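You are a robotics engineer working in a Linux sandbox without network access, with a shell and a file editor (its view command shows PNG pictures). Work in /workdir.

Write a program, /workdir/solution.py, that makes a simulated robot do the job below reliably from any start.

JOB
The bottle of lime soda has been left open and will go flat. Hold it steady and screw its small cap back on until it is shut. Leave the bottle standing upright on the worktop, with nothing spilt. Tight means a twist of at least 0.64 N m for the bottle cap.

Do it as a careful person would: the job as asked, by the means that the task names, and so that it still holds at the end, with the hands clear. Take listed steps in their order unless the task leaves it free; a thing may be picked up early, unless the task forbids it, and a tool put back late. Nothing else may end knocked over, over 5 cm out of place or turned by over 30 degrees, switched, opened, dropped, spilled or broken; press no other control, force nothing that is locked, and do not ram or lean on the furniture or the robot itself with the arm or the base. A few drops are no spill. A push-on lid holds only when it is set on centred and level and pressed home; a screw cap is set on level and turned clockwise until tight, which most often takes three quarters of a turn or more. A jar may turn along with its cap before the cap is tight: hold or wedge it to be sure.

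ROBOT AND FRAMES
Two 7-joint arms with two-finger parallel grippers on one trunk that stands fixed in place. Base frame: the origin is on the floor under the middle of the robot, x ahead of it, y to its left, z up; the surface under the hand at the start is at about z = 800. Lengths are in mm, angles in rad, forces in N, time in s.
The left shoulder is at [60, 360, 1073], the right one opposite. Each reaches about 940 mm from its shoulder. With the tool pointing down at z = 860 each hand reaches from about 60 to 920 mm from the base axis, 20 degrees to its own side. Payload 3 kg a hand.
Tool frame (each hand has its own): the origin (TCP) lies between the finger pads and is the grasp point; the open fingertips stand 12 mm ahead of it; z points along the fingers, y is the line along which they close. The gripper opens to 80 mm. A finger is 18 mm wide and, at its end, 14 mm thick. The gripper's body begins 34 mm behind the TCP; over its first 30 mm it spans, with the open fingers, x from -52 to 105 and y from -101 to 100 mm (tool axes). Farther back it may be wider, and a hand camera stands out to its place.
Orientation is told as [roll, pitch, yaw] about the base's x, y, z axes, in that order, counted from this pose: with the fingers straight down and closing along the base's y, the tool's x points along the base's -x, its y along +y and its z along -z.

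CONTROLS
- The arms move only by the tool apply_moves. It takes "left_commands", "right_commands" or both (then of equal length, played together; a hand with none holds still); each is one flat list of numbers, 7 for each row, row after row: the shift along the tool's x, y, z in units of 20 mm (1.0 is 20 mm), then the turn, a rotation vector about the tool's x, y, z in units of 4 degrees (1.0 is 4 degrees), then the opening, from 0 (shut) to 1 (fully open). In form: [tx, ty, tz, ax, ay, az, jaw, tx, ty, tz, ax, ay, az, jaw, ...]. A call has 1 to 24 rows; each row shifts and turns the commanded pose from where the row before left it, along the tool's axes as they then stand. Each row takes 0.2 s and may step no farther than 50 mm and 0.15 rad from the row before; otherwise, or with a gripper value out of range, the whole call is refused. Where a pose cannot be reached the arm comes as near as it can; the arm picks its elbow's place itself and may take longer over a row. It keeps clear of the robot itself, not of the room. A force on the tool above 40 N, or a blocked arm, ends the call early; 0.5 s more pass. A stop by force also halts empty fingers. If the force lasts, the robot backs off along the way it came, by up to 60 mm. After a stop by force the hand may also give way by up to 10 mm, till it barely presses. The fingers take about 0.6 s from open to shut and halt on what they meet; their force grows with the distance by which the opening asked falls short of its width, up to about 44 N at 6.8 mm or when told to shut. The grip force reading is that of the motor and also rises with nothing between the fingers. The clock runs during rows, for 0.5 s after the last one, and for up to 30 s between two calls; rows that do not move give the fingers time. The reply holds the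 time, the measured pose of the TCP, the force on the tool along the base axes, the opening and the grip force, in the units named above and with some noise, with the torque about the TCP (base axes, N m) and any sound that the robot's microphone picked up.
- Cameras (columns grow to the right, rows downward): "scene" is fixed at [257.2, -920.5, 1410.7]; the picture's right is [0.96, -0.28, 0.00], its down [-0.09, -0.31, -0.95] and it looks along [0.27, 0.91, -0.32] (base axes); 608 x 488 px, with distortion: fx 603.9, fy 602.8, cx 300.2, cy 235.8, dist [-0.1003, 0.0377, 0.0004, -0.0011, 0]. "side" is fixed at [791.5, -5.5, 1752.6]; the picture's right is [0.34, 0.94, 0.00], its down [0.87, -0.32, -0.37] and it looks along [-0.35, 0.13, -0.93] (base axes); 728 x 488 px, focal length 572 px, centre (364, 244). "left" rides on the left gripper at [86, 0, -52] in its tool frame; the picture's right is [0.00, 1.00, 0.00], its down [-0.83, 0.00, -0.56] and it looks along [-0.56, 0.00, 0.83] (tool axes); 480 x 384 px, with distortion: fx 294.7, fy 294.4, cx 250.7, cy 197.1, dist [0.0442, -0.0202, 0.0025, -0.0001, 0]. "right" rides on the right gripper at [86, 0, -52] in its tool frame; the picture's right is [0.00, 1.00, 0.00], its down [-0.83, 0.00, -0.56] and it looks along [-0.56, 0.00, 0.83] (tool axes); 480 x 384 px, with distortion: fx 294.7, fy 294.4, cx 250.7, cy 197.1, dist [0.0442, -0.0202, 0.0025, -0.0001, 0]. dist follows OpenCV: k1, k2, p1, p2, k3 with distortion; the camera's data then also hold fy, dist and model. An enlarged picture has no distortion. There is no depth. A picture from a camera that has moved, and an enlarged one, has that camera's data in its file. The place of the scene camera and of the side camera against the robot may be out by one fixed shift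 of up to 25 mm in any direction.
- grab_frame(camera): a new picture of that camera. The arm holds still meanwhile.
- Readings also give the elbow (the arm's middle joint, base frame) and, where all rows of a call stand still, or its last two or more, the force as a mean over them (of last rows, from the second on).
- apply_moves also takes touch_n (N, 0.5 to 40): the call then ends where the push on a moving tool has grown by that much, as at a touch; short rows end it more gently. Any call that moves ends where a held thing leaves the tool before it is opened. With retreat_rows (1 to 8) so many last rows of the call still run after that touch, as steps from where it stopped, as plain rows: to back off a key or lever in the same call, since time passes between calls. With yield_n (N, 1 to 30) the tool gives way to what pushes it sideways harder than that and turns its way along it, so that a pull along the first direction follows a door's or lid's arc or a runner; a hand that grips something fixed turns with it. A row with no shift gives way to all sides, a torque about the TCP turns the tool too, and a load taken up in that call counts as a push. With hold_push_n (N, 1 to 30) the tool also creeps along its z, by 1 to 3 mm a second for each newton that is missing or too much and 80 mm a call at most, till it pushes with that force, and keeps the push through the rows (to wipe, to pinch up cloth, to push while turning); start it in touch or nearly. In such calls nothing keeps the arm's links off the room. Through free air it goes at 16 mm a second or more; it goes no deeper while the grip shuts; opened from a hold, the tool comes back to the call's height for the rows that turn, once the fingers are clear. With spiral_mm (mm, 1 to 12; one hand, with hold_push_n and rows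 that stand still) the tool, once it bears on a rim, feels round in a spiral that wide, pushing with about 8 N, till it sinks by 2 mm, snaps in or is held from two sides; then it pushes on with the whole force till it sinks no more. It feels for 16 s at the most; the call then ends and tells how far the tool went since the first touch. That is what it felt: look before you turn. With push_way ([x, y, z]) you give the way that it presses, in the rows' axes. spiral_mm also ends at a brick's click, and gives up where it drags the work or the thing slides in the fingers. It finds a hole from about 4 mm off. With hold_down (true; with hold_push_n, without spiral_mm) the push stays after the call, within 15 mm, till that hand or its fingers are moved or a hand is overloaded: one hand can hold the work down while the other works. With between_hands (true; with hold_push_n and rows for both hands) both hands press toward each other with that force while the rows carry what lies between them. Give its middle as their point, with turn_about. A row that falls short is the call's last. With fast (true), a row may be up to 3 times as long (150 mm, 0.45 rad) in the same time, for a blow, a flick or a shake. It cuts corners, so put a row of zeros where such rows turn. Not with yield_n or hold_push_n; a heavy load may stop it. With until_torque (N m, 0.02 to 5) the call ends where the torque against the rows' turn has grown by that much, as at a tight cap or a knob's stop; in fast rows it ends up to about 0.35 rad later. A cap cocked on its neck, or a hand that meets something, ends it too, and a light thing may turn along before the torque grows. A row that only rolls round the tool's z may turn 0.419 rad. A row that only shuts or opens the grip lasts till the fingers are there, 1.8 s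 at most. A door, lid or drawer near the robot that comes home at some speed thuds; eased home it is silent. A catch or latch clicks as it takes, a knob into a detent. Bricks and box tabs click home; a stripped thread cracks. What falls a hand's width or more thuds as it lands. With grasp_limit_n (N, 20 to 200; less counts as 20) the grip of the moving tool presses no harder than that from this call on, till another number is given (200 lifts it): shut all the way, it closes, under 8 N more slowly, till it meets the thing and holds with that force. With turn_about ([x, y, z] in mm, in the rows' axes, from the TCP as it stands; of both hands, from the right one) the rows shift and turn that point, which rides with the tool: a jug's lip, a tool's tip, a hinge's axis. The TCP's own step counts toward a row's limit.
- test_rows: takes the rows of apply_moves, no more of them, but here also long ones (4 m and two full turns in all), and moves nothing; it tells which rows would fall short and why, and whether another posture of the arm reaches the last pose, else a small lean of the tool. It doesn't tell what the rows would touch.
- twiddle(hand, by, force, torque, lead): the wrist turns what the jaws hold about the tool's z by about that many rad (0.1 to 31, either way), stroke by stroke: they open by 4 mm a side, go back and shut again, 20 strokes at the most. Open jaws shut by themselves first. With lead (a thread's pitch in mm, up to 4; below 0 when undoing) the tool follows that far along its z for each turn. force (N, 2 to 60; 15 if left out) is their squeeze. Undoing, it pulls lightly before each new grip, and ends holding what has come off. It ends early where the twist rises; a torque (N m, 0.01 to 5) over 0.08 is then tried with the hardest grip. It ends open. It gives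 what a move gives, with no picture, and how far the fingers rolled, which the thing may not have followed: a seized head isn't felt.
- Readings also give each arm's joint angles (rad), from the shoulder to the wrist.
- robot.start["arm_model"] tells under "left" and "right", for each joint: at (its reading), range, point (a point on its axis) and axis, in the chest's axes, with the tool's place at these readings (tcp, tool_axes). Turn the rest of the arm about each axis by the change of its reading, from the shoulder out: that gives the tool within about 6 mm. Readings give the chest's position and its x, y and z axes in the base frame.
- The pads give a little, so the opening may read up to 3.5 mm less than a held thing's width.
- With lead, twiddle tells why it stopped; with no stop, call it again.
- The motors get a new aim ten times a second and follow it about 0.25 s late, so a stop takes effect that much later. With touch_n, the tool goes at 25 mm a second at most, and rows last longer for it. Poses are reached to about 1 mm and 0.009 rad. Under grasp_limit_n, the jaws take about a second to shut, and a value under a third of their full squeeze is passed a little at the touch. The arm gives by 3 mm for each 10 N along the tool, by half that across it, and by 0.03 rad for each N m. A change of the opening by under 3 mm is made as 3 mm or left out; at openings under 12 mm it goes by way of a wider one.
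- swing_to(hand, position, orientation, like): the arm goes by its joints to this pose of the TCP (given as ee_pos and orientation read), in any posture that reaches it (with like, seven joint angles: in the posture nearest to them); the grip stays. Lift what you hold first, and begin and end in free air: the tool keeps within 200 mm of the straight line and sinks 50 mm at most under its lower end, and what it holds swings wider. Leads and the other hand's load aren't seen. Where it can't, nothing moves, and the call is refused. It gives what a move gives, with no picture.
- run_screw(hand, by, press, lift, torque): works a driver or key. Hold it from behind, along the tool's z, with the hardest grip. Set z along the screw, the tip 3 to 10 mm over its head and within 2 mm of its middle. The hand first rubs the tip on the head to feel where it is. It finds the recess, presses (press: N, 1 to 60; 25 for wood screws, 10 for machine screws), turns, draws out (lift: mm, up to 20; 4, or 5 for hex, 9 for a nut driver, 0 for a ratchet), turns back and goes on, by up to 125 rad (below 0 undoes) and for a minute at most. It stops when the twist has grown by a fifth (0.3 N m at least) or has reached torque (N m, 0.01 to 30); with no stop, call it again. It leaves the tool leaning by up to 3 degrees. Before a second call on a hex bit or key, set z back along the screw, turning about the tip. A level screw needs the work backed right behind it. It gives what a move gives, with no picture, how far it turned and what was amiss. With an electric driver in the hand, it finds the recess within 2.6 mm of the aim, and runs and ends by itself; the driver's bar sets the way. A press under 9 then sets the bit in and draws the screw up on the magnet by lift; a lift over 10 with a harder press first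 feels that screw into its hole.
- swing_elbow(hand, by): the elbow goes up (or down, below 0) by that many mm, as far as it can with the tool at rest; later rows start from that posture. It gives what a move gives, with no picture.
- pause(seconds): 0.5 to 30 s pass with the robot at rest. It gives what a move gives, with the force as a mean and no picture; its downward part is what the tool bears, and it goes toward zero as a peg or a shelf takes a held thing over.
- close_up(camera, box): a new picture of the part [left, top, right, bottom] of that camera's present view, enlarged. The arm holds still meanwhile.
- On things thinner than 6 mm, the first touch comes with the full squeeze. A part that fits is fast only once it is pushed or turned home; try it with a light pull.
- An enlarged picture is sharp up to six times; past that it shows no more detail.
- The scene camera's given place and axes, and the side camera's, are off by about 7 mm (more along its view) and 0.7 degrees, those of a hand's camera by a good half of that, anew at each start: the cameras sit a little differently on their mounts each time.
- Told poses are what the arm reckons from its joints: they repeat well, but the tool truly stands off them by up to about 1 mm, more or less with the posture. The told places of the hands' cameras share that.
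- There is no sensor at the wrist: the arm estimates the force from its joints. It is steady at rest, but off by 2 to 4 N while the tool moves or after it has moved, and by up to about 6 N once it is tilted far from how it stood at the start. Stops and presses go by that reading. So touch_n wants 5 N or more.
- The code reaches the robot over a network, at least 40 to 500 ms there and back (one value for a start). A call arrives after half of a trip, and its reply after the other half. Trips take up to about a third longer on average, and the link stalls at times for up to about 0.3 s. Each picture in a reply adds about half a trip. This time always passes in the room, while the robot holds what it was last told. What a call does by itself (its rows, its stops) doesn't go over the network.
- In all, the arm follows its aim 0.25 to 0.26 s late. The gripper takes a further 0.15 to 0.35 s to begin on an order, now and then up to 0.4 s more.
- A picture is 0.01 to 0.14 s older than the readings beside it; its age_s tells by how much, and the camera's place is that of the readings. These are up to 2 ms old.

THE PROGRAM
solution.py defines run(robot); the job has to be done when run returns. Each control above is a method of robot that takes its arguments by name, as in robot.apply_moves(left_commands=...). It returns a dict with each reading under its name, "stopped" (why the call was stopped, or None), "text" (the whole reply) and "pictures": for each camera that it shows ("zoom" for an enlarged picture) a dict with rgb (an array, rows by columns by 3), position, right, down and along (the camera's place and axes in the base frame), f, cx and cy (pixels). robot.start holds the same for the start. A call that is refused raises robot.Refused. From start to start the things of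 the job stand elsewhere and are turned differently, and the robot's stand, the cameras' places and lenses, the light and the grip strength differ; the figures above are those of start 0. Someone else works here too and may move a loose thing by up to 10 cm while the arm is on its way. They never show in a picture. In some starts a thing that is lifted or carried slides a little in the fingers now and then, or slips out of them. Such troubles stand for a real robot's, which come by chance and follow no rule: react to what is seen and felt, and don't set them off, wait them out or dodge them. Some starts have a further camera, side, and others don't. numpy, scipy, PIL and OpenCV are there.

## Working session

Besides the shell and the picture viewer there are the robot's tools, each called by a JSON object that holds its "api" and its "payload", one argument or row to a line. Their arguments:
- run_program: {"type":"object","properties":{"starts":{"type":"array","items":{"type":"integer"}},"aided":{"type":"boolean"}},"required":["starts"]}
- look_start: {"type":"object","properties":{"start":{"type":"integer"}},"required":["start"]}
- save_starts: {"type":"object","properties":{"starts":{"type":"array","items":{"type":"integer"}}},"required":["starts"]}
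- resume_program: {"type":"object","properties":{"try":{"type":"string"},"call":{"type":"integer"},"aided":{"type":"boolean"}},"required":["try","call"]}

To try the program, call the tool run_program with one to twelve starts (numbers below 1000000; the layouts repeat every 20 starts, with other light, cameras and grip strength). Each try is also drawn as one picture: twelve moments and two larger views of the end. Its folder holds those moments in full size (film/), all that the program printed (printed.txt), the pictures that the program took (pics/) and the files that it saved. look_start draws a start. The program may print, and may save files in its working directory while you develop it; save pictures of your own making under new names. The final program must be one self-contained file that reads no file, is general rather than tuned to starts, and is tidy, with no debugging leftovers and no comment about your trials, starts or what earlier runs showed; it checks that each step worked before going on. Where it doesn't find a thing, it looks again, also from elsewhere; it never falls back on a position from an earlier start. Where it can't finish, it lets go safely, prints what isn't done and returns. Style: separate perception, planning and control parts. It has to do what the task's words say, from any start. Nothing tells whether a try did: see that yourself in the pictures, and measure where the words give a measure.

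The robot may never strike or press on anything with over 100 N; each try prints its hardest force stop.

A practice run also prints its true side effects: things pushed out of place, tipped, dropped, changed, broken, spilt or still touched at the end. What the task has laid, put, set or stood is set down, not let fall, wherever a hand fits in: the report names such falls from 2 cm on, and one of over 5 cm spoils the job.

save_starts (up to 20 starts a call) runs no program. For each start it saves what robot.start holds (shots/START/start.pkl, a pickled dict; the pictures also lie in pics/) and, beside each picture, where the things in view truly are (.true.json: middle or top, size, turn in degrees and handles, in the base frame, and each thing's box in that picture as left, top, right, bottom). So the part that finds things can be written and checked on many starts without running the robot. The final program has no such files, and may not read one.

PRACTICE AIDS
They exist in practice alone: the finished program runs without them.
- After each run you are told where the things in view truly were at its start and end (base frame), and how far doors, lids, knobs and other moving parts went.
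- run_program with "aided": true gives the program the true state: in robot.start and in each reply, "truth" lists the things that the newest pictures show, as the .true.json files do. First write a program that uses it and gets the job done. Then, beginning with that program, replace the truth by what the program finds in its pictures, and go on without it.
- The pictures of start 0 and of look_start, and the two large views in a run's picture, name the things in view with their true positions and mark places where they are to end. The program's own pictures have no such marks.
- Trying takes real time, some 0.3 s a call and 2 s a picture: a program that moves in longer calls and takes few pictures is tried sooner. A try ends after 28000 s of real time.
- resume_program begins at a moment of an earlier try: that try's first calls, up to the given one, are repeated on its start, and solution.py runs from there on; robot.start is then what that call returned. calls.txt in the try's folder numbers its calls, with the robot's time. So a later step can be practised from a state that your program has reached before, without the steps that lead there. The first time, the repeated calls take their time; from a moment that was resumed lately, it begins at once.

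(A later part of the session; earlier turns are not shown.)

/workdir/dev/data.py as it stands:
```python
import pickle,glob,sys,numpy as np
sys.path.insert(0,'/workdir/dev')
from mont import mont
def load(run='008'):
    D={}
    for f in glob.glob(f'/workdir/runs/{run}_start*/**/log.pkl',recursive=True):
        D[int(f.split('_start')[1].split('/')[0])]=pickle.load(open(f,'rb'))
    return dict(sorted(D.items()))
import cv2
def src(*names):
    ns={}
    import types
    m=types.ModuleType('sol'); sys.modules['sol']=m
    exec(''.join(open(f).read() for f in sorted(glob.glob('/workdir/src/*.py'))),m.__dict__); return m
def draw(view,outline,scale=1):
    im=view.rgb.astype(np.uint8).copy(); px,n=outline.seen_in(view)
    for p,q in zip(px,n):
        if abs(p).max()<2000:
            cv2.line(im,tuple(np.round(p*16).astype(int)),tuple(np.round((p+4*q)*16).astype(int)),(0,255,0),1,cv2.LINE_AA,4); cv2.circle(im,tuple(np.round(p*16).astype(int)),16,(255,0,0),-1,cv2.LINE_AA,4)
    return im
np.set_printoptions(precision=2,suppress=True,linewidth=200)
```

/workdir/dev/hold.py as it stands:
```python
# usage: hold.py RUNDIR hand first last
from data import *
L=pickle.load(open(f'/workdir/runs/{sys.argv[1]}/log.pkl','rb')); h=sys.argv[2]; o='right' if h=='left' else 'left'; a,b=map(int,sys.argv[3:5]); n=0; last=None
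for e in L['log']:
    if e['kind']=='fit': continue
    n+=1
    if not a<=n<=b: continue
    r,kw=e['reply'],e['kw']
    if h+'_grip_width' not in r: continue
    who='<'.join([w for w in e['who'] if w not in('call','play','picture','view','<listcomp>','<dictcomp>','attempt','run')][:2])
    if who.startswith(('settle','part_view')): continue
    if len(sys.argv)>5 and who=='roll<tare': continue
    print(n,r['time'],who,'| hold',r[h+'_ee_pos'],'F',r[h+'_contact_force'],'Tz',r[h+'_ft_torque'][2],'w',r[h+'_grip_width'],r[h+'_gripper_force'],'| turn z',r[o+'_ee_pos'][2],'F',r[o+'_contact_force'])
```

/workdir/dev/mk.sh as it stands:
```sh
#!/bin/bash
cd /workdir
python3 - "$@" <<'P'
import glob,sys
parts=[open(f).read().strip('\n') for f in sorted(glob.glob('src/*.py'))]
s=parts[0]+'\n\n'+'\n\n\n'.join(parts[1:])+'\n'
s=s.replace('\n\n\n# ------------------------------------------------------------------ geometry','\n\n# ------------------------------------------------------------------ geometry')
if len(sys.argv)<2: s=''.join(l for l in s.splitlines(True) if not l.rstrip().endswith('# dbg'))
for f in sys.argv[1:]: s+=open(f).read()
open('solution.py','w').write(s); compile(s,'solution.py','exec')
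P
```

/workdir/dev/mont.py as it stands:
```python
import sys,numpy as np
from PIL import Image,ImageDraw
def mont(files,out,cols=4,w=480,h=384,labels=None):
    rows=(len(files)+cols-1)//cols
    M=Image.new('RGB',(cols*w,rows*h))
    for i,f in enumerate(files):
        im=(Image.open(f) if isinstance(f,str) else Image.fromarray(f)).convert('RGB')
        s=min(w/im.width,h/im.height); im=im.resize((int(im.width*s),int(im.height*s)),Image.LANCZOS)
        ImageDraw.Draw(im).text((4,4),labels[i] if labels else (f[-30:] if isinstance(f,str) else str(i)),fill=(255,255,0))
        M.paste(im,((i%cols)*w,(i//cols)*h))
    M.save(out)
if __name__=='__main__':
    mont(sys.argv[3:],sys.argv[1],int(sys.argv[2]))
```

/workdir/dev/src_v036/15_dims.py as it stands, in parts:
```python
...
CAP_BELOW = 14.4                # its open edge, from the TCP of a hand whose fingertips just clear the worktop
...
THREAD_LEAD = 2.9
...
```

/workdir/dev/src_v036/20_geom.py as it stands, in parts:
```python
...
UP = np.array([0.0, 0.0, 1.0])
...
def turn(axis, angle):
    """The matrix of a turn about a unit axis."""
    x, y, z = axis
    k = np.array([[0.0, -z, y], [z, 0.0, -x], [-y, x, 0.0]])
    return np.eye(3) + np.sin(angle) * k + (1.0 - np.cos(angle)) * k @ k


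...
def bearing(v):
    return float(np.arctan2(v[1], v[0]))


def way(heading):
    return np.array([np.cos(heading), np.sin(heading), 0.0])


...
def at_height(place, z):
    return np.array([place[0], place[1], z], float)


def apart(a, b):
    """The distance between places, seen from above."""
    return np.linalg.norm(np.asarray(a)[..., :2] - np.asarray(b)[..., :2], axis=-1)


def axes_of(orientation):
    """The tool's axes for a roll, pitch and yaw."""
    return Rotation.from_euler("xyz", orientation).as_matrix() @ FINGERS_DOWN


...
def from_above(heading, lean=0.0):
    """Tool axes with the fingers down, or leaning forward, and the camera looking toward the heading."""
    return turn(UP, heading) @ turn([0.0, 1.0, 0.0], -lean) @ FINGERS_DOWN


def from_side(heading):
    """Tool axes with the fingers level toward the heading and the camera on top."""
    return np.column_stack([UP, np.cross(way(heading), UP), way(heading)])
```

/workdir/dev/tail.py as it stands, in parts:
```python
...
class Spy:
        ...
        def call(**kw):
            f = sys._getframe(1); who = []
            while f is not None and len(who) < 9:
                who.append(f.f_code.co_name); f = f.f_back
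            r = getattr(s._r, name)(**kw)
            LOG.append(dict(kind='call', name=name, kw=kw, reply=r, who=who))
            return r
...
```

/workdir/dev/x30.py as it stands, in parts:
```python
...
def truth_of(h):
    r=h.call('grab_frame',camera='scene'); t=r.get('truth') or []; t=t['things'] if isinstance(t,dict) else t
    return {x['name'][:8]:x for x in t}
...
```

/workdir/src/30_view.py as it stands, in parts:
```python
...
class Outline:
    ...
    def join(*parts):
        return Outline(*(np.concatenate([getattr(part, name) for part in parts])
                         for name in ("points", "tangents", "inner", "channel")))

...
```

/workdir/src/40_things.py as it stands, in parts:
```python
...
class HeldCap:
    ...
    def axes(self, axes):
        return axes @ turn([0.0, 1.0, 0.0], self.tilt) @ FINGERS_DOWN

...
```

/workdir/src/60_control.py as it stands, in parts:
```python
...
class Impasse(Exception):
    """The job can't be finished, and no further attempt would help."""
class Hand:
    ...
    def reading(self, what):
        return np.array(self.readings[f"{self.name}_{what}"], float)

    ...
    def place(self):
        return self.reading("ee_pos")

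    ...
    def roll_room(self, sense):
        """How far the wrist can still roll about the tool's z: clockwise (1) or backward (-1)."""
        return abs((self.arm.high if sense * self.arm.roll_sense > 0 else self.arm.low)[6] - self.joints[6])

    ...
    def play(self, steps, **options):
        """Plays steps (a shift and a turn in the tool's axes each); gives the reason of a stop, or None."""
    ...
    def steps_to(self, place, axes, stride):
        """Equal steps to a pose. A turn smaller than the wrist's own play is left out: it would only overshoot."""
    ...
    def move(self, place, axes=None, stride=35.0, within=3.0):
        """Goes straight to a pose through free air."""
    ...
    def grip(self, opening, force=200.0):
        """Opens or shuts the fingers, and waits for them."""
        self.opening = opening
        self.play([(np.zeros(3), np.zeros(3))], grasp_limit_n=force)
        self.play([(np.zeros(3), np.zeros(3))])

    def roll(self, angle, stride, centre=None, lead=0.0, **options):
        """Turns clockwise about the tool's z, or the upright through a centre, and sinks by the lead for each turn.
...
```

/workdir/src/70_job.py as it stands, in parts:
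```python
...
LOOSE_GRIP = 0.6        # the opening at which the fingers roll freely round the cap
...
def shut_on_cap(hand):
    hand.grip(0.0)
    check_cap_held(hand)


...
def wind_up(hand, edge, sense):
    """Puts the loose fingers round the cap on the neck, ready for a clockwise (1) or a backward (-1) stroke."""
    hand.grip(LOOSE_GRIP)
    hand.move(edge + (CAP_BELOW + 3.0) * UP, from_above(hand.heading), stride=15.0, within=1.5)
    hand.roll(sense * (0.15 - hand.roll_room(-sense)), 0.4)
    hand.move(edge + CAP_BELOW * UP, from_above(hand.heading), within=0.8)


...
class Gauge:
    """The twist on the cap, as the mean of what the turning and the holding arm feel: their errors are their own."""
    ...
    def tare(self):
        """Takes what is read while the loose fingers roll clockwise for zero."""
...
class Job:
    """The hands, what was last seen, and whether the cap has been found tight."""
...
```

```bash
cd /workdir; cat > dev/x32.py <<'E'

def _run(robot):
    job=Job(robot); turner,h=sorted(job.hands,key=lambda x:x.is_level); turner.opening=h.opening=0.0
    def show(tag):
        t=truth_of(h); b=t['bottle o']; c=t.get('bottle c')
        print(tag,'w %.1f f %.1f'%(h.width,h.reading('gripper_force')),'Fh',h.reading('contact_force'),'Ft',turner.reading('contact_force'),'Tz %.2f %.2f'%(turner.reading('ft_torque')[2],h.reading('ft_torque')[2]),'z %.1f'%turner.place[2],b['centre'],b['yaw'],b['tilt'],c and (c['centre'],c['yaw']))
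    show('start')
    for k in range(12):
        s=turner.roll(0.2,0.1,lead=THREAD_LEAD,until_torque=0.35); show('%d %s'%(k,s and s[:12]))
        if turner.roll_room(1)<0.3: break
    print(truth_of(h)['bottle o'])
E
dev/mk.sh dev/tail.py dev/x30.py dev/x32.py
```

```text
(no output)
```

{"api": "resume_program", "payload": {
  "try": "054_start200048",
  "call": 132,
  "aided": true
}}

```text
start 200048: the program ran to its end; ended at 225 s after 28 calls; force stops 0; side effects: soda bottle is still touched; soda bottle/cap is still touched; picture: runs/055_start200048/film.png
truly, at the start (base frame, mm): bottle of lime soda middle [601.0, 177.0, 907.0], turned 29.0 degrees; bottle cap middle [730.0, -80.0, 808.0], turned 0.0 degrees; coaster middle [880.0, -80.0, 803.0], turned 10.0 degrees
truly, at the end (base frame, mm): bottle of lime soda middle [601.0, 177.0, 907.0], turned 26.0 degrees; bottle cap middle [601.0, 177.0, 1010.0], turned 136.0 degrees; glass mug middle [866.0, 216.0, 847.0], turned 118.0 degrees; coaster middle [880.0, -80.0, 803.0], turned 10.0 degrees
truly, parts that move: kitchen scale tare button slides from 0 (shut) to 2 (open) mm: -0 at the start, -0 to -0 on the way, -0 at the end; kettle switch turns from 0 (shut) to 14 (open) degrees: 0 at the start, 0 to 0 on the way, 0 at the end; top drawer slides from 0 (shut) to 360 (open) mm: 0 at the start, 0 to 0 on the way, 0 at the end; middle drawer slides from 0 (shut) to 360 (open) mm: 0 at the start, 0 to 0 on the way, 0 at the end
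start w 57.3 f 18.2 Fh [-2.2  1.1  3. ] Ft [ 0.4 -2.8 -3.1] Tz -0.06 -0.01 z 1017.4 [601.0, 178.0, 908.0] 26.0 0 ([601.0, 178.0, 1011.0], -87.0)
0 None w 58.9 f 21.2 Fh [-2.3  0.9  4.9] Ft [ 0.6 -2.6 -5.7] Tz -0.15 0.01 z 1017.2 [601.0, 178.0, 908.0] 26.0 0 ([601.0, 178.0, 1011.0], -98.0)
1 None w 60.2 f 21.6 Fh [-1.3  1.9  4.7] Ft [-0.3 -2.5 -3.9] Tz 0.01 -0.08 z 1017.0 [601.0, 178.0, 907.0] 26.0 0 ([601.0, 178.0, 1011.0], -110.0)
2 None w 60.8 f 20.1 Fh [-2.3  0.6  3.2] Ft [-0.7 -3.2 -4.7] Tz 0.07 0.06 z 1017.3 [601.0, 177.0, 908.0] 26.0 0 ([601.0, 178.0, 1011.0], -121.0)
3 None w 61.1 f 21.7 Fh [-2.7  1.9  2.5] Ft [ 0.2 -2.4 -6. ] Tz 0.09 0.05 z 1017.2 [601.0, 178.0, 908.0] 26.0 0 ([601.0, 178.0, 1011.0], -133.0)
4 None w 61.4 f 22.1 Fh [-2.6  1.1  3.3] Ft [-1.4 -1.9 -5.2] Tz -0.05 0.11 z 1017.2 [601.0, 177.0, 908.0] 26.0 1 ([601.0, 178.0, 1011.0], -144.0)
5 None w 61.4 f 22.7 Fh [-2.7  1.   3.3] Ft [-1.5 -2.7 -6. ] Tz -0.10 0.13 z 1017.1 [601.0, 177.0, 908.0] 26.0 0 ([601.0, 178.0, 1011.0], -156.0)
6 None w 61.8 f 19.1 Fh [-1.7  0.   4.1] Ft [-1.1 -2.4 -4.5] Tz -0.06 0.06 z 1016.5 [601.0, 177.0, 908.0] 26.0 0 ([601.0, 178.0, 1011.0], -167.0)
7 None w 61.8 f 19.8 Fh [-1.6  0.4  3.8] Ft [ 0.6 -1.7 -4. ] Tz -0.03 -0.01 z 1016.4 [601.0, 177.0, 908.0] 26.0 0 ([601.0, 178.0, 1011.0], -179.0)
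8 None w 61.8 f 20.2 Fh [-2.  -0.6  4.9] Ft [-0.6 -1.2 -7.8] Tz 0.05 0.13 z 1016.4 [601.0, 177.0, 908.0] 26.0 0 ([601.0, 178.0, 1011.0], 170.0)
9 None w 62.1 f 19.8 Fh [-1.8 -0.7  3.9] Ft [ 0.3 -4.  -7.4] Tz 0.19 0.16 z 1016.4 [601.0, 177.0, 908.0] 26.0 0 ([601.0, 178.0, 1011.0], 158.0)
10 None w 62.1 f 20.9 Fh [-1.9 -0.9  4.9] Ft [ 0.5 -0.7 -7.3] Tz -0.12 0.12 z 1016.2 [601.0, 177.0, 908.0] 26.0 0 ([601.0, 178.0, 1011.0], 147.0)
11 stopped in r w 62.1 f 21.1 Fh [-2.2  0.1 -1. ] Ft [ 0.2 -1.   1.5] Tz 0.04 0.10 z 1016.0 [601.0, 177.0, 907.0] 26.0 0 ([601.0, 177.0, 1010.0], 136.0)
{'name': 'bottle of lime soda', 'centre': [601.0, 177.0, 907.0], 'size': [64.0, 64.0, 214.0], 'yaw': 26.0, 'tilt': 0, 'foot_top_z': [800.0, 1015.0]}
```

```bash
cd /workdir; cat > dev/x33.py <<'E'

class Rig:
    def __init__(s,robot):
        s.job=Job(robot); s.t,s.h=sorted(s.job.hands,key=lambda x:x.is_level); s.t.opening=s.h.opening=0.0
        s.h0=bearing(s.h.axes[:,2]); s.yaw0=truth_of(s.h)['bottle o']['yaw']; s.rng=np.random.default_rng(1)
    def finish(s):
        t,h=s.t,s.h
        for k in range(40):
            if t.roll_room(1)<0.5:
                e=t.place-CAP_BELOW*UP; wind_up(t,e,1); shut_on_cap(t)
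            r=t.roll(0.4,0.05,hold_push_n=5.0,until_torque=0.35)
            if r: break
        print('finished',k,t.place,h.width,h.reading('contact_force'),r and r[:50]); t.grip(LOOSE_GRIP); h.grip(1.0)
    def bottle(s):
        b=truth_of(s.h)['bottle o']; s.foot=at_height(b['centre'],800); s.yaw=b['yaw']; s.tilt=b['tilt']; return b
    def facet_heading(s):
        d=(s.yaw-s.yaw0+15)%30-15; return s.h0+np.radians(d)
    def take(s,ahead=4.,force=20.,height=88.,pitch=0.,off=0.,opening=0.0):
        s.bottle(); hd=s.facet_heading()+off; ax=from_side(hd)@turn([0,1.,0],pitch)
        s.h.move(s.foot+height*UP-ahead*way(hd),ax,stride=25,within=0.8); s.h.grip(opening,force); return s.h.width
    def cap(s):
        t=s.t; edge=s.foot+200.6*UP
        if t.roll_room(1)<1.0: wind_up(t,edge,1)
        t.move(edge+CAP_BELOW*UP,from_above(t.heading),within=1.); shut_on_cap(t)
    def shift(s,d,stride=1.):
        s.t.play(s.t.steps_to(s.t.place+d,s.t.axes,stride)); return s.h.width
    def free(s):
        s.t.grip(LOOSE_GRIP); s.h.grip(1.0); s.bottle(); rel=((s.foot-s.h.place)@s.h.axes)[1]
        if s.h.width>78.8 and abs(rel)<4: return 'free'
        s.t.move(s.t.place+40*UP); out='STUCK'
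        for k in range(8):
            s.h.grip(1.0); p=s.h.place; f=way(bearing(s.h.axes[:,2]))
            s.h.move(p-30*f,stride=10.); s.bottle(); gap=(s.foot-s.h.place)@f
            if s.tilt>5: raise Impasse('tipped')
            if gap>20:
                s.t.move(at_height(s.foot,s.t.place[2])); return 'STUCK(%d)'%k
            s.h.move(p,stride=10.)
        raise Impasse('stuck for good')
    def trial(s,stim='ulr',**kw):
        ws=[s.take(**kw)]; s.cap(); ws.append(s.h.width); y=s.yaw
        for c in stim:
            if c=='u': ws+=[s.shift(3*UP),s.shift(-3*UP)]
            if c=='l':
                d=3*way(s.rng.uniform(0,6.28)); ws+=[s.shift(d),s.shift(-d)]
            if c=='r':
                s.t.roll(0.3,0.1); ws.append(s.h.width)
            if max(ws)>ws[0]+2.5: break
        r=s.free(); print(kw,' '.join('%.1f'%w for w in ws),'yaw %+d'%(s.yaw-y),r,flush=True)
E
cat > dev/x34.py <<'E'

def _run(robot):
    g=Rig(robot); g.finish()
    for rep in range(3):
        for ahead in (9.,6.,3.,0.): g.trial(ahead=ahead)
E
dev/mk.sh dev/tail.py dev/x30.py dev/x33.py dev/x34.py
```

```text
(no output)
```

{"api": "resume_program", "payload": {
  "try": "054_start200048",
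  "call": 131,
  "aided": true
}}

```text
start 200048: the program ran to its end; ended at 262 s after 42 calls; force stops 1, the hardest at 45 N; side effects: soda bottle is still touched; soda bottle/cap is still touched; picture: runs/056_start200048/film.png
truly, at the start (base frame, mm): bottle of lime soda middle [601.0, 177.0, 907.0], turned 29.0 degrees; bottle cap middle [730.0, -80.0, 808.0], turned 0.0 degrees; coaster middle [880.0, -80.0, 803.0], turned 10.0 degrees
truly, at the end (base frame, mm): bottle of lime soda middle [589.0, 191.0, 910.0], turned 15.0 degrees; bottle cap middle [581.0, 174.0, 1011.0], turned 116.0 degrees; glass mug middle [866.0, 216.0, 847.0], turned 118.0 degrees; coaster middle [880.0, -80.0, 803.0], turned 10.0 degrees
truly, parts that move: kitchen scale tare button slides from 0 (shut) to 2 (open) mm: -0 at the start, -0 to -0 on the way, -0 at the end; kettle switch turns from 0 (shut) to 14 (open) degrees: 0 at the start, 0 to 0 on the way, 0 at the end; top drawer slides from 0 (shut) to 360 (open) mm: 0 at the start, 0 to 0 on the way, 0 at the end; middle drawer slides from 0 (shut) to 360 (open) mm: 0 at the start, 0 to 0 on the way, 0 at the end
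finished 12 [ 599.6  178.2 1015.3] 62.1 [-1.5  1.1  0.9] stopped in row 5 (right hand): the torque grew by 
Traceback (most recent call last):
  File "solution.py", line 1880, in run
    _run(Spy(robot))
    ~~~~^^^^^^^^^^^^
  File "solution.py", line 1980, in _run
    for ahead in (9.,6.,3.,0.): g.trial(ahead=ahead)
                                ~~~~~~~^^^^^^^^^^^^^
  File "solution.py", line 1967, in trial
    ws=[s.take(**kw)]; s.cap(); ws.append(s.h.width); y=s.yaw
                       ~~~~~^^
  File "solution.py", line 1951, in cap
    t.move(edge+CAP_BELOW*UP,from_above(t.heading),within=1.); shut_on_cap(t)
                                                               ~~~~~~~~~~~^^^
  File "solution.py", line 1491, in shut_on_cap
    check_cap_held(hand)
    ~~~~~~~~~~~~~~^^^^^^
  File "solution.py", line 1486, in check_cap_held
    raise Setback("the cap is not between the fingers")
<run_path>.Setback: the cap is not between the fingers
```

```bash
cd /workdir; python3 dev/hold.py 056_start200048 left 1 24 | cut -c1-200
```

```text
2 195.0 roll<finish | hold [598.3, 179.6, 887.9] F [-0.7, 1.6, 0.1] Tz 0.0 w 57.3 18.1 | turn z 1017.8 F [-1.1, -4.4, 6.1]
3 198.3 roll<finish | hold [598.3, 179.6, 887.9] F [-2.1, 1.8, 0.0] Tz -0.08 w 57.3 17.8 | turn z 1017.7 F [0.7, -3.5, 4.9]
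4 201.2 roll<finish | hold [598.3, 179.7, 887.9] F [-2.9, 2.1, 0.8] Tz -0.07 w 57.0 18.2 | turn z 1017.6 F [1.0, -3.3, 5.2]
5 203.7 roll<finish | hold [598.4, 179.7, 887.9] F [-2.1, 2.3, 0.3] Tz 0.07 w 57.3 18.0 | turn z 1017.4 F [-1.8, -3.1, 5.4]
6 206.2 roll<finish | hold [598.5, 179.6, 888.0] F [-2.3, 1.5, -0.3] Tz -0.07 w 57.6 20.8 | turn z 1017.2 F [-2.1, -3.9, 7.1]
7 209.4 roll<finish | hold [598.5, 179.5, 887.9] F [-3.6, 1.3, 0.0] Tz -0.01 w 59.5 24.1 | turn z 1016.9 F [0.1, -3.4, 6.6]
8 211.9 roll<finish | hold [598.4, 179.6, 887.9] F [-3.4, 1.2, 0.3] Tz 0.0 w 60.5 23.8 | turn z 1016.7 F [-1.2, -2.7, 4.8]
9 214.4 roll<finish | hold [598.3, 179.6, 887.9] F [-2.1, 0.9, 0.2] Tz -0.04 w 61.1 21.2 | turn z 1016.3 F [0.2, -1.7, 5.3]
10 216.8 roll<finish | hold [598.4, 179.5, 887.9] F [-2.1, 1.6, 0.1] Tz -0.03 w 61.4 22.8 | turn z 1016.1 F [-0.2, -3.8, 2.9]
11 221.1 roll<finish | hold [598.3, 179.6, 887.9] F [-1.1, 1.6, -1.0] Tz -0.12 w 61.8 19.1 | turn z 1015.8 F [-0.5, -4.0, 5.8]
12 223.6 roll<finish | hold [598.3, 179.6, 887.9] F [-2.6, 2.3, 0.0] Tz -0.07 w 61.8 20.0 | turn z 1015.6 F [-0.5, -0.5, 6.1]
13 226.2 roll<finish | hold [598.5, 179.8, 888.0] F [-0.6, 2.6, 0.1] Tz -0.41 w 62.1 20.8 | turn z 1015.5 F [-1.3, -0.5, 2.6]
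14 228.2 roll<finish | hold [598.0, 180.1, 888.0] F [-1.5, 1.1, 0.9] Tz -0.15 w 62.1 20.9 | turn z 1015.3 F [1.0, -1.1, 1.7]
15 230.4 grip<finish | hold [597.9, 180.0, 888.0] F [-3.5, 0.5, 0.8] Tz 0.05 w 62.1 21.3 | turn z 1014.4 F [-0.1, -1.2, -0.3]
16 231.5 grip<finish | hold [597.9, 180.0, 888.0] F [-3.3, -0.2, 1.0] Tz 0.07 w 62.1 20.9 | turn z 1014.5 F [0.0, -1.2, -0.2]
17 233.1 grip<finish | hold [598.0, 179.9, 888.0] F [-3.4, -0.3, 0.8] Tz 0.03 w 80.0 0.0 | turn z 1014.5 F [0.2, -1.2, -0.3]
18 234.3 grip<finish | hold [598.0, 179.9, 888.0] F [-3.3, -0.5, 0.7] Tz 0.03 w 80.0 0.0 | turn z 1014.5 F [0.1, -1.2, -0.2]
20 236.1 move<take | hold [596.6, 189.3, 888.2] F [-6.4, -8.8, -1.2] Tz 0.0 w 79.4 0.1 | turn z 1015.1 F [2.8, 3.6, -0.1]
21 237.2 move<take | hold [597.2, 190.6, 888.1] F [-8.6, -14.4, 0.8] Tz -0.11 w 78.7 0.1 | turn z 1015.0 F [4.7, 7.3, -0.1]
22 238.2 move<take | hold [597.6, 192.3, 888.4] F [-11.2, -17.3, 1.7] Tz -0.03 w 78.4 0.0 | turn z 1014.9 F [7.0, 9.8, -0.4]
23 239.3 move<take | hold [597.6, 193.0, 888.6] F [-10.9, -17.3, 3.7] Tz -0.1 w 78.4 0.0 | turn z 1015.2 F [8.4, 12.9, -2.3]
24 241.5 grip<take | hold [600.4, 197.0, 888.4] F [-5.2, -12.5, 0.8] Tz -0.05 w 62.4 19.1 | turn z 1014.6 F [4.4, 7.0, -1.2]
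```

```bash
cd /workdir; cat > dev/x34.py <<'E'

def _run(robot):
    g=Rig(robot); out=[]
    for k in range(30):
        g.h.call('pause',seconds=10.); out.append('%.1f/%.0f'%(g.h.width,g.h.reading('gripper_force')))
        if g.h.width>60: break
    print(g.h.readings['time'],' '.join(out)); print(g.bottle())
E
dev/mk.sh dev/tail.py dev/x30.py dev/x33.py dev/x34.py
```

```text
(no output)
```

{"api": "resume_program", "payload": {
  "try": "054_start200048",
  "call": 131,
  "aided": true
}}

```text
start 200048: the program ran to its end; ended at 519 s after 34 calls; force stops 0; side effects: soda bottle is still touched; soda bottle/cap is still touched; picture: runs/057_start200048/film.png
truly, at the start (base frame, mm): bottle of lime soda middle [601.0, 177.0, 907.0], turned 29.0 degrees; bottle cap middle [730.0, -80.0, 808.0], turned 0.0 degrees; coaster middle [880.0, -80.0, 803.0], turned 10.0 degrees
truly, at the end (base frame, mm): bottle of lime soda middle [601.0, 178.0, 907.0], turned 26.0 degrees; bottle cap middle [601.0, 178.0, 1012.0], turned 49.0 degrees; glass mug middle [866.0, 216.0, 847.0], turned 118.0 degrees; coaster middle [880.0, -80.0, 803.0], turned 10.0 degrees
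518.4 57.0/17 57.0/18 57.0/18 57.0/18 57.0/18 57.0/17 57.0/17 57.0/18 57.0/18 57.0/18 57.0/18 57.0/18 57.0/17 57.0/18 57.0/18 57.0/18 57.0/18 57.0/18 57.0/18 57.0/18 57.0/18 57.0/17 57.0/17 57.0/18 57.0/18 57.0/18 57.0/18 57.0/18 57.0/18 57.0/17
{'name': 'bottle of lime soda', 'centre': [601.0, 178.0, 907.0], 'size': [64.0, 64.0, 214.0], 'yaw': 26.0, 'tilt': 0, 'foot_top_z': [800.0, 1014.0]}
```

```bash
cd /workdir; cat > dev/x34.py <<'E'

def _run(robot):
    g=Rig(robot); t,h=g.t,g.h; p=t.place; F0=h.reading('contact_force'); T0=h.reading('ft_torque'); A=h.axes
    for amp in (1.,2.,3.,4.,6.):
        for name,d in (('+z',A[:,2]),('-z',-A[:,2]),('+y',A[:,1]),('-y',-A[:,1])):
            t.play(t.steps_to(p+amp*d,t.axes,1.)); h.call('pause',seconds=3.)
            print(amp,name,'%.1f/%.0f'%(h.width,h.reading('gripper_force')),'F',(h.reading('contact_force')-F0)@A,'T',(h.reading('ft_torque')-T0)@A,'t',(t.place-p)@A)
            if h.width>58.5: print(g.bottle()); return
E
dev/mk.sh dev/tail.py dev/x30.py dev/x33.py dev/x34.py
```

```text
(no output)
```

{"api": "resume_program", "payload": {
  "try": "054_start200048",
  "call": 131,
  "aided": true
}}

```text
start 200048: the program ran to its end; ended at 308 s after 43 calls; force stops 0; side effects: soda bottle is still touched; soda bottle/cap is still touched; picture: runs/058_start200048/film.png
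truly, at the start (base frame, mm): bottle of lime soda middle [601.0, 177.0, 907.0], turned 29.0 degrees; bottle cap middle [730.0, -80.0, 808.0], turned 0.0 degrees; coaster middle [880.0, -80.0, 803.0], turned 10.0 degrees
truly, at the end (base frame, mm): bottle of lime soda middle [602.0, 179.0, 907.0], turned 26.0 degrees; bottle cap middle [603.0, 180.0, 1012.0], turned 47.0 degrees; glass mug middle [866.0, 216.0, 847.0], turned 118.0 degrees; coaster middle [880.0, -80.0, 803.0], turned 10.0 degrees
1.0 +z 57.0/17 F [-0.01  0.64  2.1 ] T [ 0.08 -0.11  0.09] t [-0.1   0.48  0.24]
1.0 -z 57.0/18 F [ 0.  -0.8  0.3] T [0.04 0.01 0.02] t [-0.2  -0.22 -0.87]
1.0 +y 57.3/18 F [0.29 1.43 0.88] T [ 0.03 -0.08  0.14] t [-0.4   1.15 -0.21]
1.0 -y 57.3/18 F [ 1.8  -1.83  0.94] T [-0.1  -0.11 -0.08] t [-0.3  -0.67 -0.61]
2.0 +z 57.3/18 F [ 2.09 -1.27  3.11] T [ 0.01 -0.32 -0.06] t [-0.   -0.24  1.4 ]
2.0 -z 57.0/18 F [1.9  0.41 0.32] T [ 0.04 -0.24  0.14] t [-0.3   0.18 -0.56]
2.0 +y 57.0/18 F [3.   1.02 0.72] T [ 0.09 -0.24  0.15] t [ 0.3   1.23 -0.41]
2.0 -y 57.3/18 F [ 2.6  -1.31  1.69] T [ 0.08 -0.17 -0.21] t [ 0.1  -0.85 -0.06]
3.0 +z 57.3/18 F [ 1.79 -0.9   2.92] T [ 0.11 -0.34  0.01] t [ 0.1  -0.44  1.32]
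3.0 -z 57.3/18 F [ 0.6   0.5  -0.04] T [ 0.3   0.07 -0.02] t [-0.3  -0.21 -1.15]
3.0 +y 57.3/18 F [2.79 3.94 1.62] T [ 0.19 -0.03  0.25] t [ 0.3   2.36 -0.33]
3.0 -y 57.3/18 F [ 0.89 -1.41  3.1 ] T [ 0.17 -0.11 -0.05] t [-0.1  -1.93  0.22]
4.0 +z 57.0/18 F [ 0.29 -0.03  4.68] T [ 0.12 -0.33 -0.07] t [-0.4  -0.61  1.73]
4.0 -z 57.0/18 F [ 2.9   0.33 -0.54] T [-0.    0.16  0.07] t [ 0.21 -0.1  -1.64]
4.0 +y 57.3/19 F [3.19 4.04 1.14] T [0.06 0.01 0.53] t [ 0.39  3.73 -0.6 ]
4.0 -y 57.3/19 F [ 0.7  -2.21  2.33] T [ 0.04 -0.04 -0.29] t [ 0.01 -3.04 -0.14]
6.0 +z 57.0/18 F [ 0.08 -0.95  5.61] T [ 0.04 -0.4   0.04] t [-0.11 -0.01  3.33]
6.0 -z 57.3/18 F [-0.09 -2.2  -1.  ] T [-0.09  0.2  -0.09] t [-0.39 -0.41 -2.3 ]
6.0 +y 57.3/19 F [ 0.4   5.55 -2.31] T [ 0.15 -0.13  0.49] t [-0.01  4.51 -0.61]
6.0 -y 57.3/18 F [ 0.81 -4.3   0.7 ] T [ 0.08 -0.15 -0.33] t [-0.09 -3.58 -0.46]
```

```bash
cd /workdir; cat > dev/x34.py <<'E'

def _run(robot):
    g=Rig(robot); t,h=g.t,g.h; p=t.place
    def sweep(tag,n,step):
        out=[]
        for k in range(n):
            t.roll(step,0.1,lead=THREAD_LEAD); out.append('%.1f/%.0f'%(h.width,h.reading('gripper_force')))
            if h.width>60: break
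        c=truth_of(h); print(tag,' '.join(out),c['bottle c']['yaw'],c['bottle o']['yaw'],t.place[2]); return h.width>60
    t.grip(LOOSE_GRIP)
    if sweep('loose',9,0.4): return
    t.roll(-3.6,0.4,lead=THREAD_LEAD); t.move(p,within=.8); shut_on_cap(t)
    t.grip(LOOSE_GRIP); h.grip(1.0); print('regrip',g.take(ahead=6.)); shut_on_cap(t)
    sweep('turn',10,0.4)
E
dev/mk.sh dev/tail.py dev/x30.py dev/x33.py dev/x34.py
```

```text
(no output)
```

{"api": "resume_program", "payload": {
  "try": "054_start200048",
  "call": 131,
  "aided": true
}}

```text
start 200048: the program ran to its end; ended at 249 s after 40 calls; force stops 0; side effects: soda bottle is still touched; soda bottle/cap is still touched; picture: runs/059_start200048/film.png
truly, at the start (base frame, mm): bottle of lime soda middle [601.0, 177.0, 907.0], turned 29.0 degrees; bottle cap middle [730.0, -80.0, 808.0], turned 0.0 degrees; coaster middle [880.0, -80.0, 803.0], turned 10.0 degrees
truly, at the end (base frame, mm): bottle of lime soda middle [601.0, 178.0, 907.0], turned 26.0 degrees; bottle cap middle [602.0, 178.0, 1010.0], turned 179.0 degrees; glass mug middle [866.0, 216.0, 847.0], turned 118.0 degrees; coaster middle [880.0, -80.0, 803.0], turned 10.0 degrees; kitchen scale tare button middle [894.0, 435.0, 819.0], slid to -0.0 (shut 0.0, open 2.0)
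truly, parts that move: kitchen scale tare button slides from 0 (shut) to 2 (open) mm: -0 at the start, -0 to -0 on the way, -0 at the end
loose 57.0/18 57.0/18 57.0/18 57.0/17 57.0/17 57.0/18 57.0/17 57.0/18 57.0/17 50.0 26.0 1018.8
regrip 57.3
turn 57.3/16 57.3/17 57.3/17 57.3/17 57.3/16 57.3/17 57.3/17 57.3/17 57.6/17 57.3/17 179.0 26.0 1016.7
```

```bash
cd /workdir; cat > dev/w2.py <<'E'
from data import *
import os
m=src()
for d in sorted(os.listdir('/workdir/runs')):
    f=f'/workdir/runs/{d}/log.pkl'
    if not os.path.exists(f) or not 17<=int(d[:3])<=54: continue
    try: L=pickle.load(open(f,'rb'))
    except Exception as e: continue
    if not isinstance(L,dict) or 'log' not in L: continue
    seq=[]
    for e in L['log']+[None]:
        if e is not None and e.get('kind')!='call': continue
        ins=e is not None and 'screw_cap' in e.get('who',[])
        if ins and e['name']=='apply_moves':
            t='left' if 'left_commands' in e['kw'] else 'right'; h='right' if t=='left' else 'left'; r=e['reply']
            A=m.axes_of(r[h+'_orientation']); rel=(np.array(r[t+'_ee_pos'])-r[h+'_ee_pos'])@A
            seq.append((r[h+'_grip_width'],r[h+'_gripper_force'],*rel,A[2,1],A[2,2]))
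        elif not ins and seq:
            s=np.array(seq,float); seq=[]; md=np.median(s,0)
            print(d,'w0 %.1f f0 %.0f'%(s[0,0],s[0,1]),'ahead %.1f side %.1f'%(md[4],md[3]),'roll %.0f pitch %.0f'%(md[5]*1e3,md[6]*1e3),'WEDGE' if s[-1,0]-s[0,0]>1 else '')
E
python3 dev/w2.py | sort -k7 -n
```

```text
018_start4 w0 58.7 f0 22 ahead 0.8 side -2.0 roll -0 pitch -0 
019_start9 w0 58.0 f0 24 ahead 1.3 side -0.5 roll -0 pitch 0 WEDGE
018_start0 w0 58.3 f0 21 ahead 1.5 side -1.2 roll -0 pitch -1 
017_start1 w0 55.4 f0 31 ahead 1.9 side -0.9 roll 0 pitch -0 WEDGE
017_start15 w0 57.5 f0 33 ahead 2.1 side -1.7 roll -0 pitch 0 WEDGE
017_start2 w0 56.1 f0 34 ahead 2.1 side -1.1 roll 0 pitch -0 
031_start21 w0 57.6 f0 21 ahead 2.2 side 0.4 roll -0 pitch -0 
033_start40 w0 56.5 f0 22 ahead 2.2 side 0.7 roll -0 pitch 3 
033_start31 w0 57.5 f0 21 ahead 2.4 side 0.6 roll 0 pitch -0 
026_start9 w0 56.7 f0 20 ahead 2.6 side 0.2 roll -0 pitch 0 
018_start2 w0 57.3 f0 21 ahead 2.7 side -0.7 roll -0 pitch -0 
018_start15 w0 58.9 f0 22 ahead 2.8 side -1.6 roll -0 pitch 0 
018_start8 w0 58.8 f0 22 ahead 2.8 side -0.5 roll 0 pitch 0 
054_start200048 w0 57.0 f0 18 ahead 2.8 side -0.2 roll 0 pitch 2 WEDGE
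054_start200048 w0 57.3 f0 18 ahead 2.8 side -0.6 roll -0 pitch 2 WEDGE
031_start21 w0 58.0 f0 21 ahead 2.9 side 0.2 roll -0 pitch 0 
032_start3 w0 57.2 f0 23 ahead 3.0 side -0.6 roll -0 pitch 0 
018_start1 w0 58.7 f0 21 ahead 3.2 side -0.7 roll 0 pitch -0 
030_start19 w0 56.2 f0 25 ahead 3.3 side 1.0 roll -0 pitch -0 WEDGE
033_start22 w0 57.4 f0 22 ahead 3.4 side -1.3 roll -0 pitch 0 
019_start12 w0 56.7 f0 23 ahead 3.5 side 0.4 roll 3 pitch -1 
037_start6518 w0 57.1 f0 20 ahead 3.5 side -1.3 roll 2 pitch -2 
054_start6518 w0 57.4 f0 18 ahead 3.5 side -1.2 roll -0 pitch -0 
029_start6 w0 56.8 f0 21 ahead 3.6 side 0.5 roll 0 pitch 0 
033_start25 w0 57.4 f0 19 ahead 3.6 side 0.4 roll 0 pitch -0 
028_start3 w0 56.8 f0 23 ahead 3.7 side 0.4 roll 0 pitch -0 
030_start0 w0 57.0 f0 24 ahead 3.7 side -1.1 roll -0 pitch 0 
031_start19 w0 56.6 f0 20 ahead 3.8 side 0.8 roll -0 pitch 0 
031_start19 w0 56.9 f0 20 ahead 3.9 side 0.1 roll -0 pitch 0 
029_start16 w0 56.6 f0 21 ahead 4.0 side -1.0 roll 0 pitch 0 
033_start28 w0 57.0 f0 19 ahead 4.0 side -0.8 roll -0 pitch -0 
019_start7 w0 56.3 f0 24 ahead 4.1 side 0.2 roll -0 pitch -0 
054_start9807 w0 57.7 f0 17 ahead 4.1 side -0.4 roll -0 pitch -0 
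029_start17 w0 57.8 f0 20 ahead 4.2 side -1.3 roll -0 pitch 4 
030_start0 w0 57.2 f0 21 ahead 4.2 side -0.6 roll -0 pitch -0 
054_start200027 w0 57.1 f0 16 ahead 4.2 side -0.6 roll -0 pitch -0 
019_start6 w0 58.0 f0 24 ahead 4.3 side -0.0 roll 1 pitch 4 
033_start27 w0 56.7 f0 20 ahead 4.3 side -0.7 roll 0 pitch -0 
033_start32 w0 57.8 f0 20 ahead 4.3 side 0.4 roll 0 pitch 2 
054_start10910 w0 57.8 f0 17 ahead 4.3 side -0.3 roll 0 pitch -0 
029_start14 w0 56.4 f0 23 ahead 4.4 side -1.1 roll 0 pitch 4 
019_start11 w0 56.0 f0 25 ahead 4.5 side -0.6 roll -1 pitch 5 
019_start5 w0 58.5 f0 24 ahead 4.5 side -0.3 roll -0 pitch 4 
029_start19 w0 56.9 f0 21 ahead 4.5 side 0.1 roll -0 pitch 4 
030_start19 w0 56.6 f0 21 ahead 4.5 side 1.0 roll 1 pitch 5 
029_start18 w0 57.8 f0 21 ahead 4.6 side -0.9 roll -1 pitch 5 
037_start9807 w0 56.8 f0 21 ahead 4.6 side -0.5 roll 2 pitch 8 
033_start24 w0 56.8 f0 23 ahead 4.9 side -0.8 roll 1 pitch -2 
026_start10 w0 57.5 f0 20 ahead 5.1 side -0.5 roll 0 pitch 4 
026_start13 w0 56.2 f0 21 ahead 5.1 side -0.6 roll 0 pitch -0 
054_start200045 w0 57.7 f0 17 ahead 5.3 side -1.0 roll 0 pitch 0 
029_start15 w0 57.5 f0 20 ahead 6.5 side -1.3 roll 1 pitch 7 
```

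```bash
cd /workdir; cat > dev/x34.py <<'E'

def _run(robot):
    g=Rig(robot); t,h=g.t,g.h
    t.grip(LOOSE_GRIP); h.grip(1.0); g.take(ahead=7.); shut_on_cap(t); g.finish()
    for force in (24.,32.,40.):
        for ahead in (10.,8.5,7.,5.5):
            for off in (0.,0.12): g.trial(stim='ulrl',ahead=ahead,force=force,off=off)
E
dev/mk.sh dev/tail.py dev/x30.py dev/x33.py dev/x34.py
```

```text
(no output)
```

{"api": "resume_program", "payload": {
  "try": "054_start200048",
  "call": 131,
  "aided": true
}}

```text
start 200048: the program ran to its end; ended at 895 s after 504 calls; force stops 0; side effects: none; picture: runs/060_start200048/film.png
truly, at the start (base frame, mm): bottle of lime soda middle [601.0, 177.0, 907.0], turned 29.0 degrees; bottle cap middle [730.0, -80.0, 808.0], turned 0.0 degrees; coaster middle [880.0, -80.0, 803.0], turned 10.0 degrees
truly, at the end (base frame, mm): bottle of lime soda middle [617.0, 170.0, 907.0], turned -76.0 degrees; bottle cap middle [617.0, 170.0, 1009.0], turned 10.0 degrees; glass mug middle [866.0, 216.0, 847.0], turned 118.0 degrees; coaster middle [880.0, -80.0, 803.0], turned 10.0 degrees
finished 12 [ 599.9  178.6 1016.5] 57.3 [-1.6  0.3 -0.4] stopped in row 4 (right hand): the torque grew by 
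{'ahead': 10.0, 'force': 24.0, 'off': 0.0} 56.6 56.6 56.6 56.6 56.6 56.6 57.0 57.0 57.0 yaw -3 free
{'ahead': 10.0, 'force': 24.0, 'off': 0.12} 57.6 57.6 57.6 57.6 57.6 57.6 57.9 57.6 57.6 yaw -8 free
{'ahead': 8.5, 'force': 24.0, 'off': 0.0} 56.6 56.6 56.6 56.6 56.6 56.6 57.6 57.6 57.6 yaw -9 free
{'ahead': 8.5, 'force': 24.0, 'off': 0.12} 57.9 57.9 57.9 57.9 57.9 57.9 57.0 57.0 57.0 yaw -14 free
{'ahead': 7.0, 'force': 24.0, 'off': 0.0} 56.6 56.6 56.6 56.6 56.6 56.6 57.0 57.0 57.0 yaw -2 free
{'ahead': 7.0, 'force': 24.0, 'off': 0.12} 57.9 57.9 57.9 57.9 57.9 57.9 57.9 57.9 57.9 yaw -15 free
{'ahead': 5.5, 'force': 24.0, 'off': 0.0} 56.6 56.6 56.6 56.6 56.6 56.6 57.3 57.3 57.3 yaw -4 free
{'ahead': 5.5, 'force': 24.0, 'off': 0.12} 57.9 57.9 57.9 57.9 57.9 57.9 57.9 57.9 57.9 yaw -15 free
{'ahead': 10.0, 'force': 32.0, 'off': 0.0} 56.0 56.0 56.0 56.0 56.0 56.0 56.0 56.0 56.0 yaw -1 free
{'ahead': 10.0, 'force': 32.0, 'off': 0.12} 57.0 57.0 57.0 57.0 57.0 57.0 56.0 55.7 55.7 yaw -13 free
{'ahead': 8.5, 'force': 32.0, 'off': 0.0} 56.0 56.0 56.0 56.0 56.0 56.0 56.6 56.6 56.6 yaw -5 free
{'ahead': 8.5, 'force': 32.0, 'off': 0.12} 57.0 57.0 57.0 57.0 57.0 57.0 57.3 57.0 57.0 yaw -3 free
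{'ahead': 7.0, 'force': 32.0, 'off': 0.0} 55.7 55.7 55.7 55.7 55.7 55.7 55.7 56.0 55.7 yaw -1 free
{'ahead': 7.0, 'force': 32.0, 'off': 0.12} 57.0 57.0 57.0 57.0 57.0 57.0 57.3 57.3 57.3 yaw -1 free
{'ahead': 5.5, 'force': 32.0, 'off': 0.0} 56.0 56.0 56.0 56.0 56.0 56.0 56.0 56.0 56.0 yaw +0 free
{'ahead': 5.5, 'force': 32.0, 'off': 0.12} 57.0 57.0 57.0 57.0 57.0 57.0 62.7 yaw -8 free
{'ahead': 10.0, 'force': 40.0, 'off': 0.0} 55.0 55.0 55.0 55.0 55.0 55.0 55.0 55.0 55.0 yaw +0 free
{'ahead': 10.0, 'force': 40.0, 'off': 0.12} 56.3 56.3 56.3 56.3 56.3 56.3 56.3 56.3 56.3 yaw +1 free
{'ahead': 8.5, 'force': 40.0, 'off': 0.0} 55.0 55.0 55.0 55.0 55.0 55.0 55.0 55.0 55.0 yaw +0 free
{'ahead': 8.5, 'force': 40.0, 'off': 0.12} 56.3 56.3 56.3 56.3 56.3 56.3 56.0 56.3 56.3 yaw +1 free
{'ahead': 7.0, 'force': 40.0, 'off': 0.0} 55.0 55.0 55.0 55.0 55.0 55.0 55.0 55.0 55.0 yaw -1 free
{'ahead': 7.0, 'force': 40.0, 'off': 0.12} 56.3 56.3 56.3 56.3 56.3 56.3 56.3 56.3 56.3 yaw +1 free
{'ahead': 5.5, 'force': 40.0, 'off': 0.0} 55.4 55.4 55.4 55.4 55.4 55.4 55.4 55.4 55.4 yaw +0 free
{'ahead': 5.5, 'force': 40.0, 'off': 0.12} 56.3 56.3 56.3 56.3 56.3 56.3 56.6 56.6 56.3 yaw -1 free
```

```bash
cd /workdir; cat >> dev/x33.py <<'E'
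    def torque(s,**kw):
        w0=s.take(**kw); t,h=s.t,s.h; y=s.yaw; f=s.foot; gauge=Gauge(t,h); edge=s.foot+200.6*UP
        if t.roll_room(1)<1.5: wind_up(t,edge,1)
        t.move(edge+CAP_BELOW*UP,from_above(t.heading),within=1.); gauge.tare(); shut_on_cap(t); out=[]; ws=[]
        for k in range(10):
            t.roll(0.04,0.04); out.append(int(100*gauge.twist)); ws.append(h.width)
        ahead=((t.place-h.place)@h.axes)[2]
        r=s.free(); print(list(kw.values()),'%.1f'%ahead,' '.join(map(str,out)),'w %.1f %.1f %.1f'%(w0,max(ws),ws[-1]),'yaw %+d'%(s.yaw-y),'moved %.0f'%apart(f,s.foot),r,flush=True)
E
cat > dev/x34.py <<'E'

def _run(robot):
    g=Rig(robot); t,h=g.t,g.h
    t.grip(LOOSE_GRIP); h.grip(1.0); g.take(ahead=7.); shut_on_cap(t); g.finish()
    for force in (24.,28.,32.):
        for ahead in (7.,9.,11.,13.):
            for off in (0.,-0.1): g.torque(ahead=ahead,force=force,off=off)
E
dev/mk.sh dev/tail.py dev/x30.py dev/x33.py dev/x34.py
```

```text
(no output)
```

{"api": "resume_program", "payload": {
  "try": "054_start200048",
  "call": 131,
  "aided": true
}}

```text
start 200048: the program ran to its end; ended at 1047 s after 704 calls; force stops 0; side effects: none; picture: runs/061_start200048/film.png
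truly, at the start (base frame, mm): bottle of lime soda middle [601.0, 177.0, 907.0], turned 29.0 degrees; bottle cap middle [730.0, -80.0, 808.0], turned 0.0 degrees; coaster middle [880.0, -80.0, 803.0], turned 10.0 degrees
truly, at the end (base frame, mm): bottle of lime soda middle [609.0, 201.0, 907.0], turned -113.0 degrees; bottle cap middle [609.0, 201.0, 1009.0], turned -27.0 degrees; glass mug middle [866.0, 216.0, 847.0], turned 118.0 degrees; kitchen scale tare button middle [894.0, 435.0, 819.0], slid to -0.0 (shut 0.0, open 2.0); coaster middle [880.0, -80.0, 803.0], turned 10.0 degrees
truly, parts that move: kitchen scale tare button slides from 0 (shut) to 2 (open) mm: -0 at the start, -0 to -0 on the way, -0 at the end
finished 12 [ 599.8  181.2 1016.7] 62.1 [-1.2  0.1 -0.1] stopped in row 4 (right hand): the torque grew by 
[7.0, 24.0, 0.0] 7.1 70 78 84 89 101 95 98 101 82 74 w 56.6 56.6 56.6 yaw +0 moved 1 free
[7.0, 24.0, -0.1] 7.2 43 53 62 93 102 99 85 70 79 79 w 57.6 57.3 56.6 yaw -6 moved 0 free
[9.0, 24.0, 0.0] 8.5 44 90 91 88 82 89 83 76 72 78 w 56.6 57.0 56.6 yaw -3 moved 1 free
[9.0, 24.0, -0.1] 9.0 21 45 46 77 92 83 88 73 66 70 w 57.6 57.6 57.0 yaw -8 moved 3 free
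[11.0, 24.0, 0.0] 11.1 50 75 96 99 94 86 81 85 91 68 w 56.6 57.0 57.0 yaw -4 moved 4 free
[11.0, 24.0, -0.1] 9.7 39 42 37 74 86 89 87 87 67 73 w 57.3 57.3 57.0 yaw -7 moved 1 free
[13.0, 24.0, 0.0] 12.4 58 84 91 90 107 89 83 74 81 84 w 56.6 57.0 57.0 yaw -5 moved 1 free
[13.0, 24.0, -0.1] 11.3 47 49 57 78 83 94 78 86 66 65 w 57.3 57.3 57.0 yaw -9 moved 1 free
[7.0, 28.0, 0.0] 6.9 45 90 110 103 88 92 77 80 96 108 w 56.0 56.0 56.0 yaw +0 moved 0 free
[7.0, 28.0, -0.1] 7.7 52 38 64 85 83 87 93 90 109 115 w 57.0 57.0 56.0 yaw -6 moved 1 free
[9.0, 28.0, 0.0] 10.2 56 84 79 69 76 82 84 96 108 107 w 56.0 56.0 56.0 yaw -1 moved 0 free
[9.0, 28.0, -0.1] 8.9 47 65 42 72 72 89 84 107 109 111 w 57.0 57.0 56.0 yaw -6 moved 1 free
[11.0, 28.0, 0.0] 10.5 45 92 88 76 79 89 101 104 112 116 w 56.0 56.3 56.3 yaw -3 moved 1 free
[11.0, 28.0, -0.1] 10.3 49 51 49 46 81 87 83 93 100 103 w 56.6 56.6 56.0 yaw -7 moved 1 free
[13.0, 28.0, 0.0] 12.9 48 75 92 80 74 95 95 105 96 114 w 56.0 56.3 56.3 yaw -4 moved 0 free
[13.0, 28.0, -0.1] 13.3 53 42 61 72 67 62 86 95 91 107 w 56.3 56.6 56.3 yaw -7 moved 10 STUCK(0)
[7.0, 32.0, 0.0] 6.7 32 68 70 88 106 115 121 125 100 94 w 55.7 56.3 56.3 yaw -3 moved 1 free
[7.0, 32.0, -0.1] 6.7 32 37 36 58 89 112 107 111 119 103 w 57.0 57.0 56.3 yaw -8 moved 1 free
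[9.0, 32.0, 0.0] 10.4 52 93 91 102 112 124 116 127 123 127 w 56.0 56.6 56.6 yaw -8 moved 1 free
[9.0, 32.0, -0.1] 9.3 42 48 45 45 71 82 91 103 104 95 w 56.6 56.6 56.3 yaw -8 moved 2 free
[11.0, 32.0, 0.0] 9.9 68 89 70 73 69 95 97 104 107 116 w 56.0 56.3 56.3 yaw -4 moved 1 free
[11.0, 32.0, -0.1] 11.5 40 38 38 48 81 77 78 95 102 107 w 56.6 56.6 56.3 yaw -9 moved 3 free
[13.0, 32.0, 0.0] 15.2 36 75 69 90 94 76 98 100 92 77 w 56.0 56.3 56.3 yaw -7 moved 2 free
[13.0, 32.0, -0.1] 13.7 58 59 73 84 80 79 78 76 81 84 w 56.3 56.3 56.0 yaw -6 moved 1 free
```

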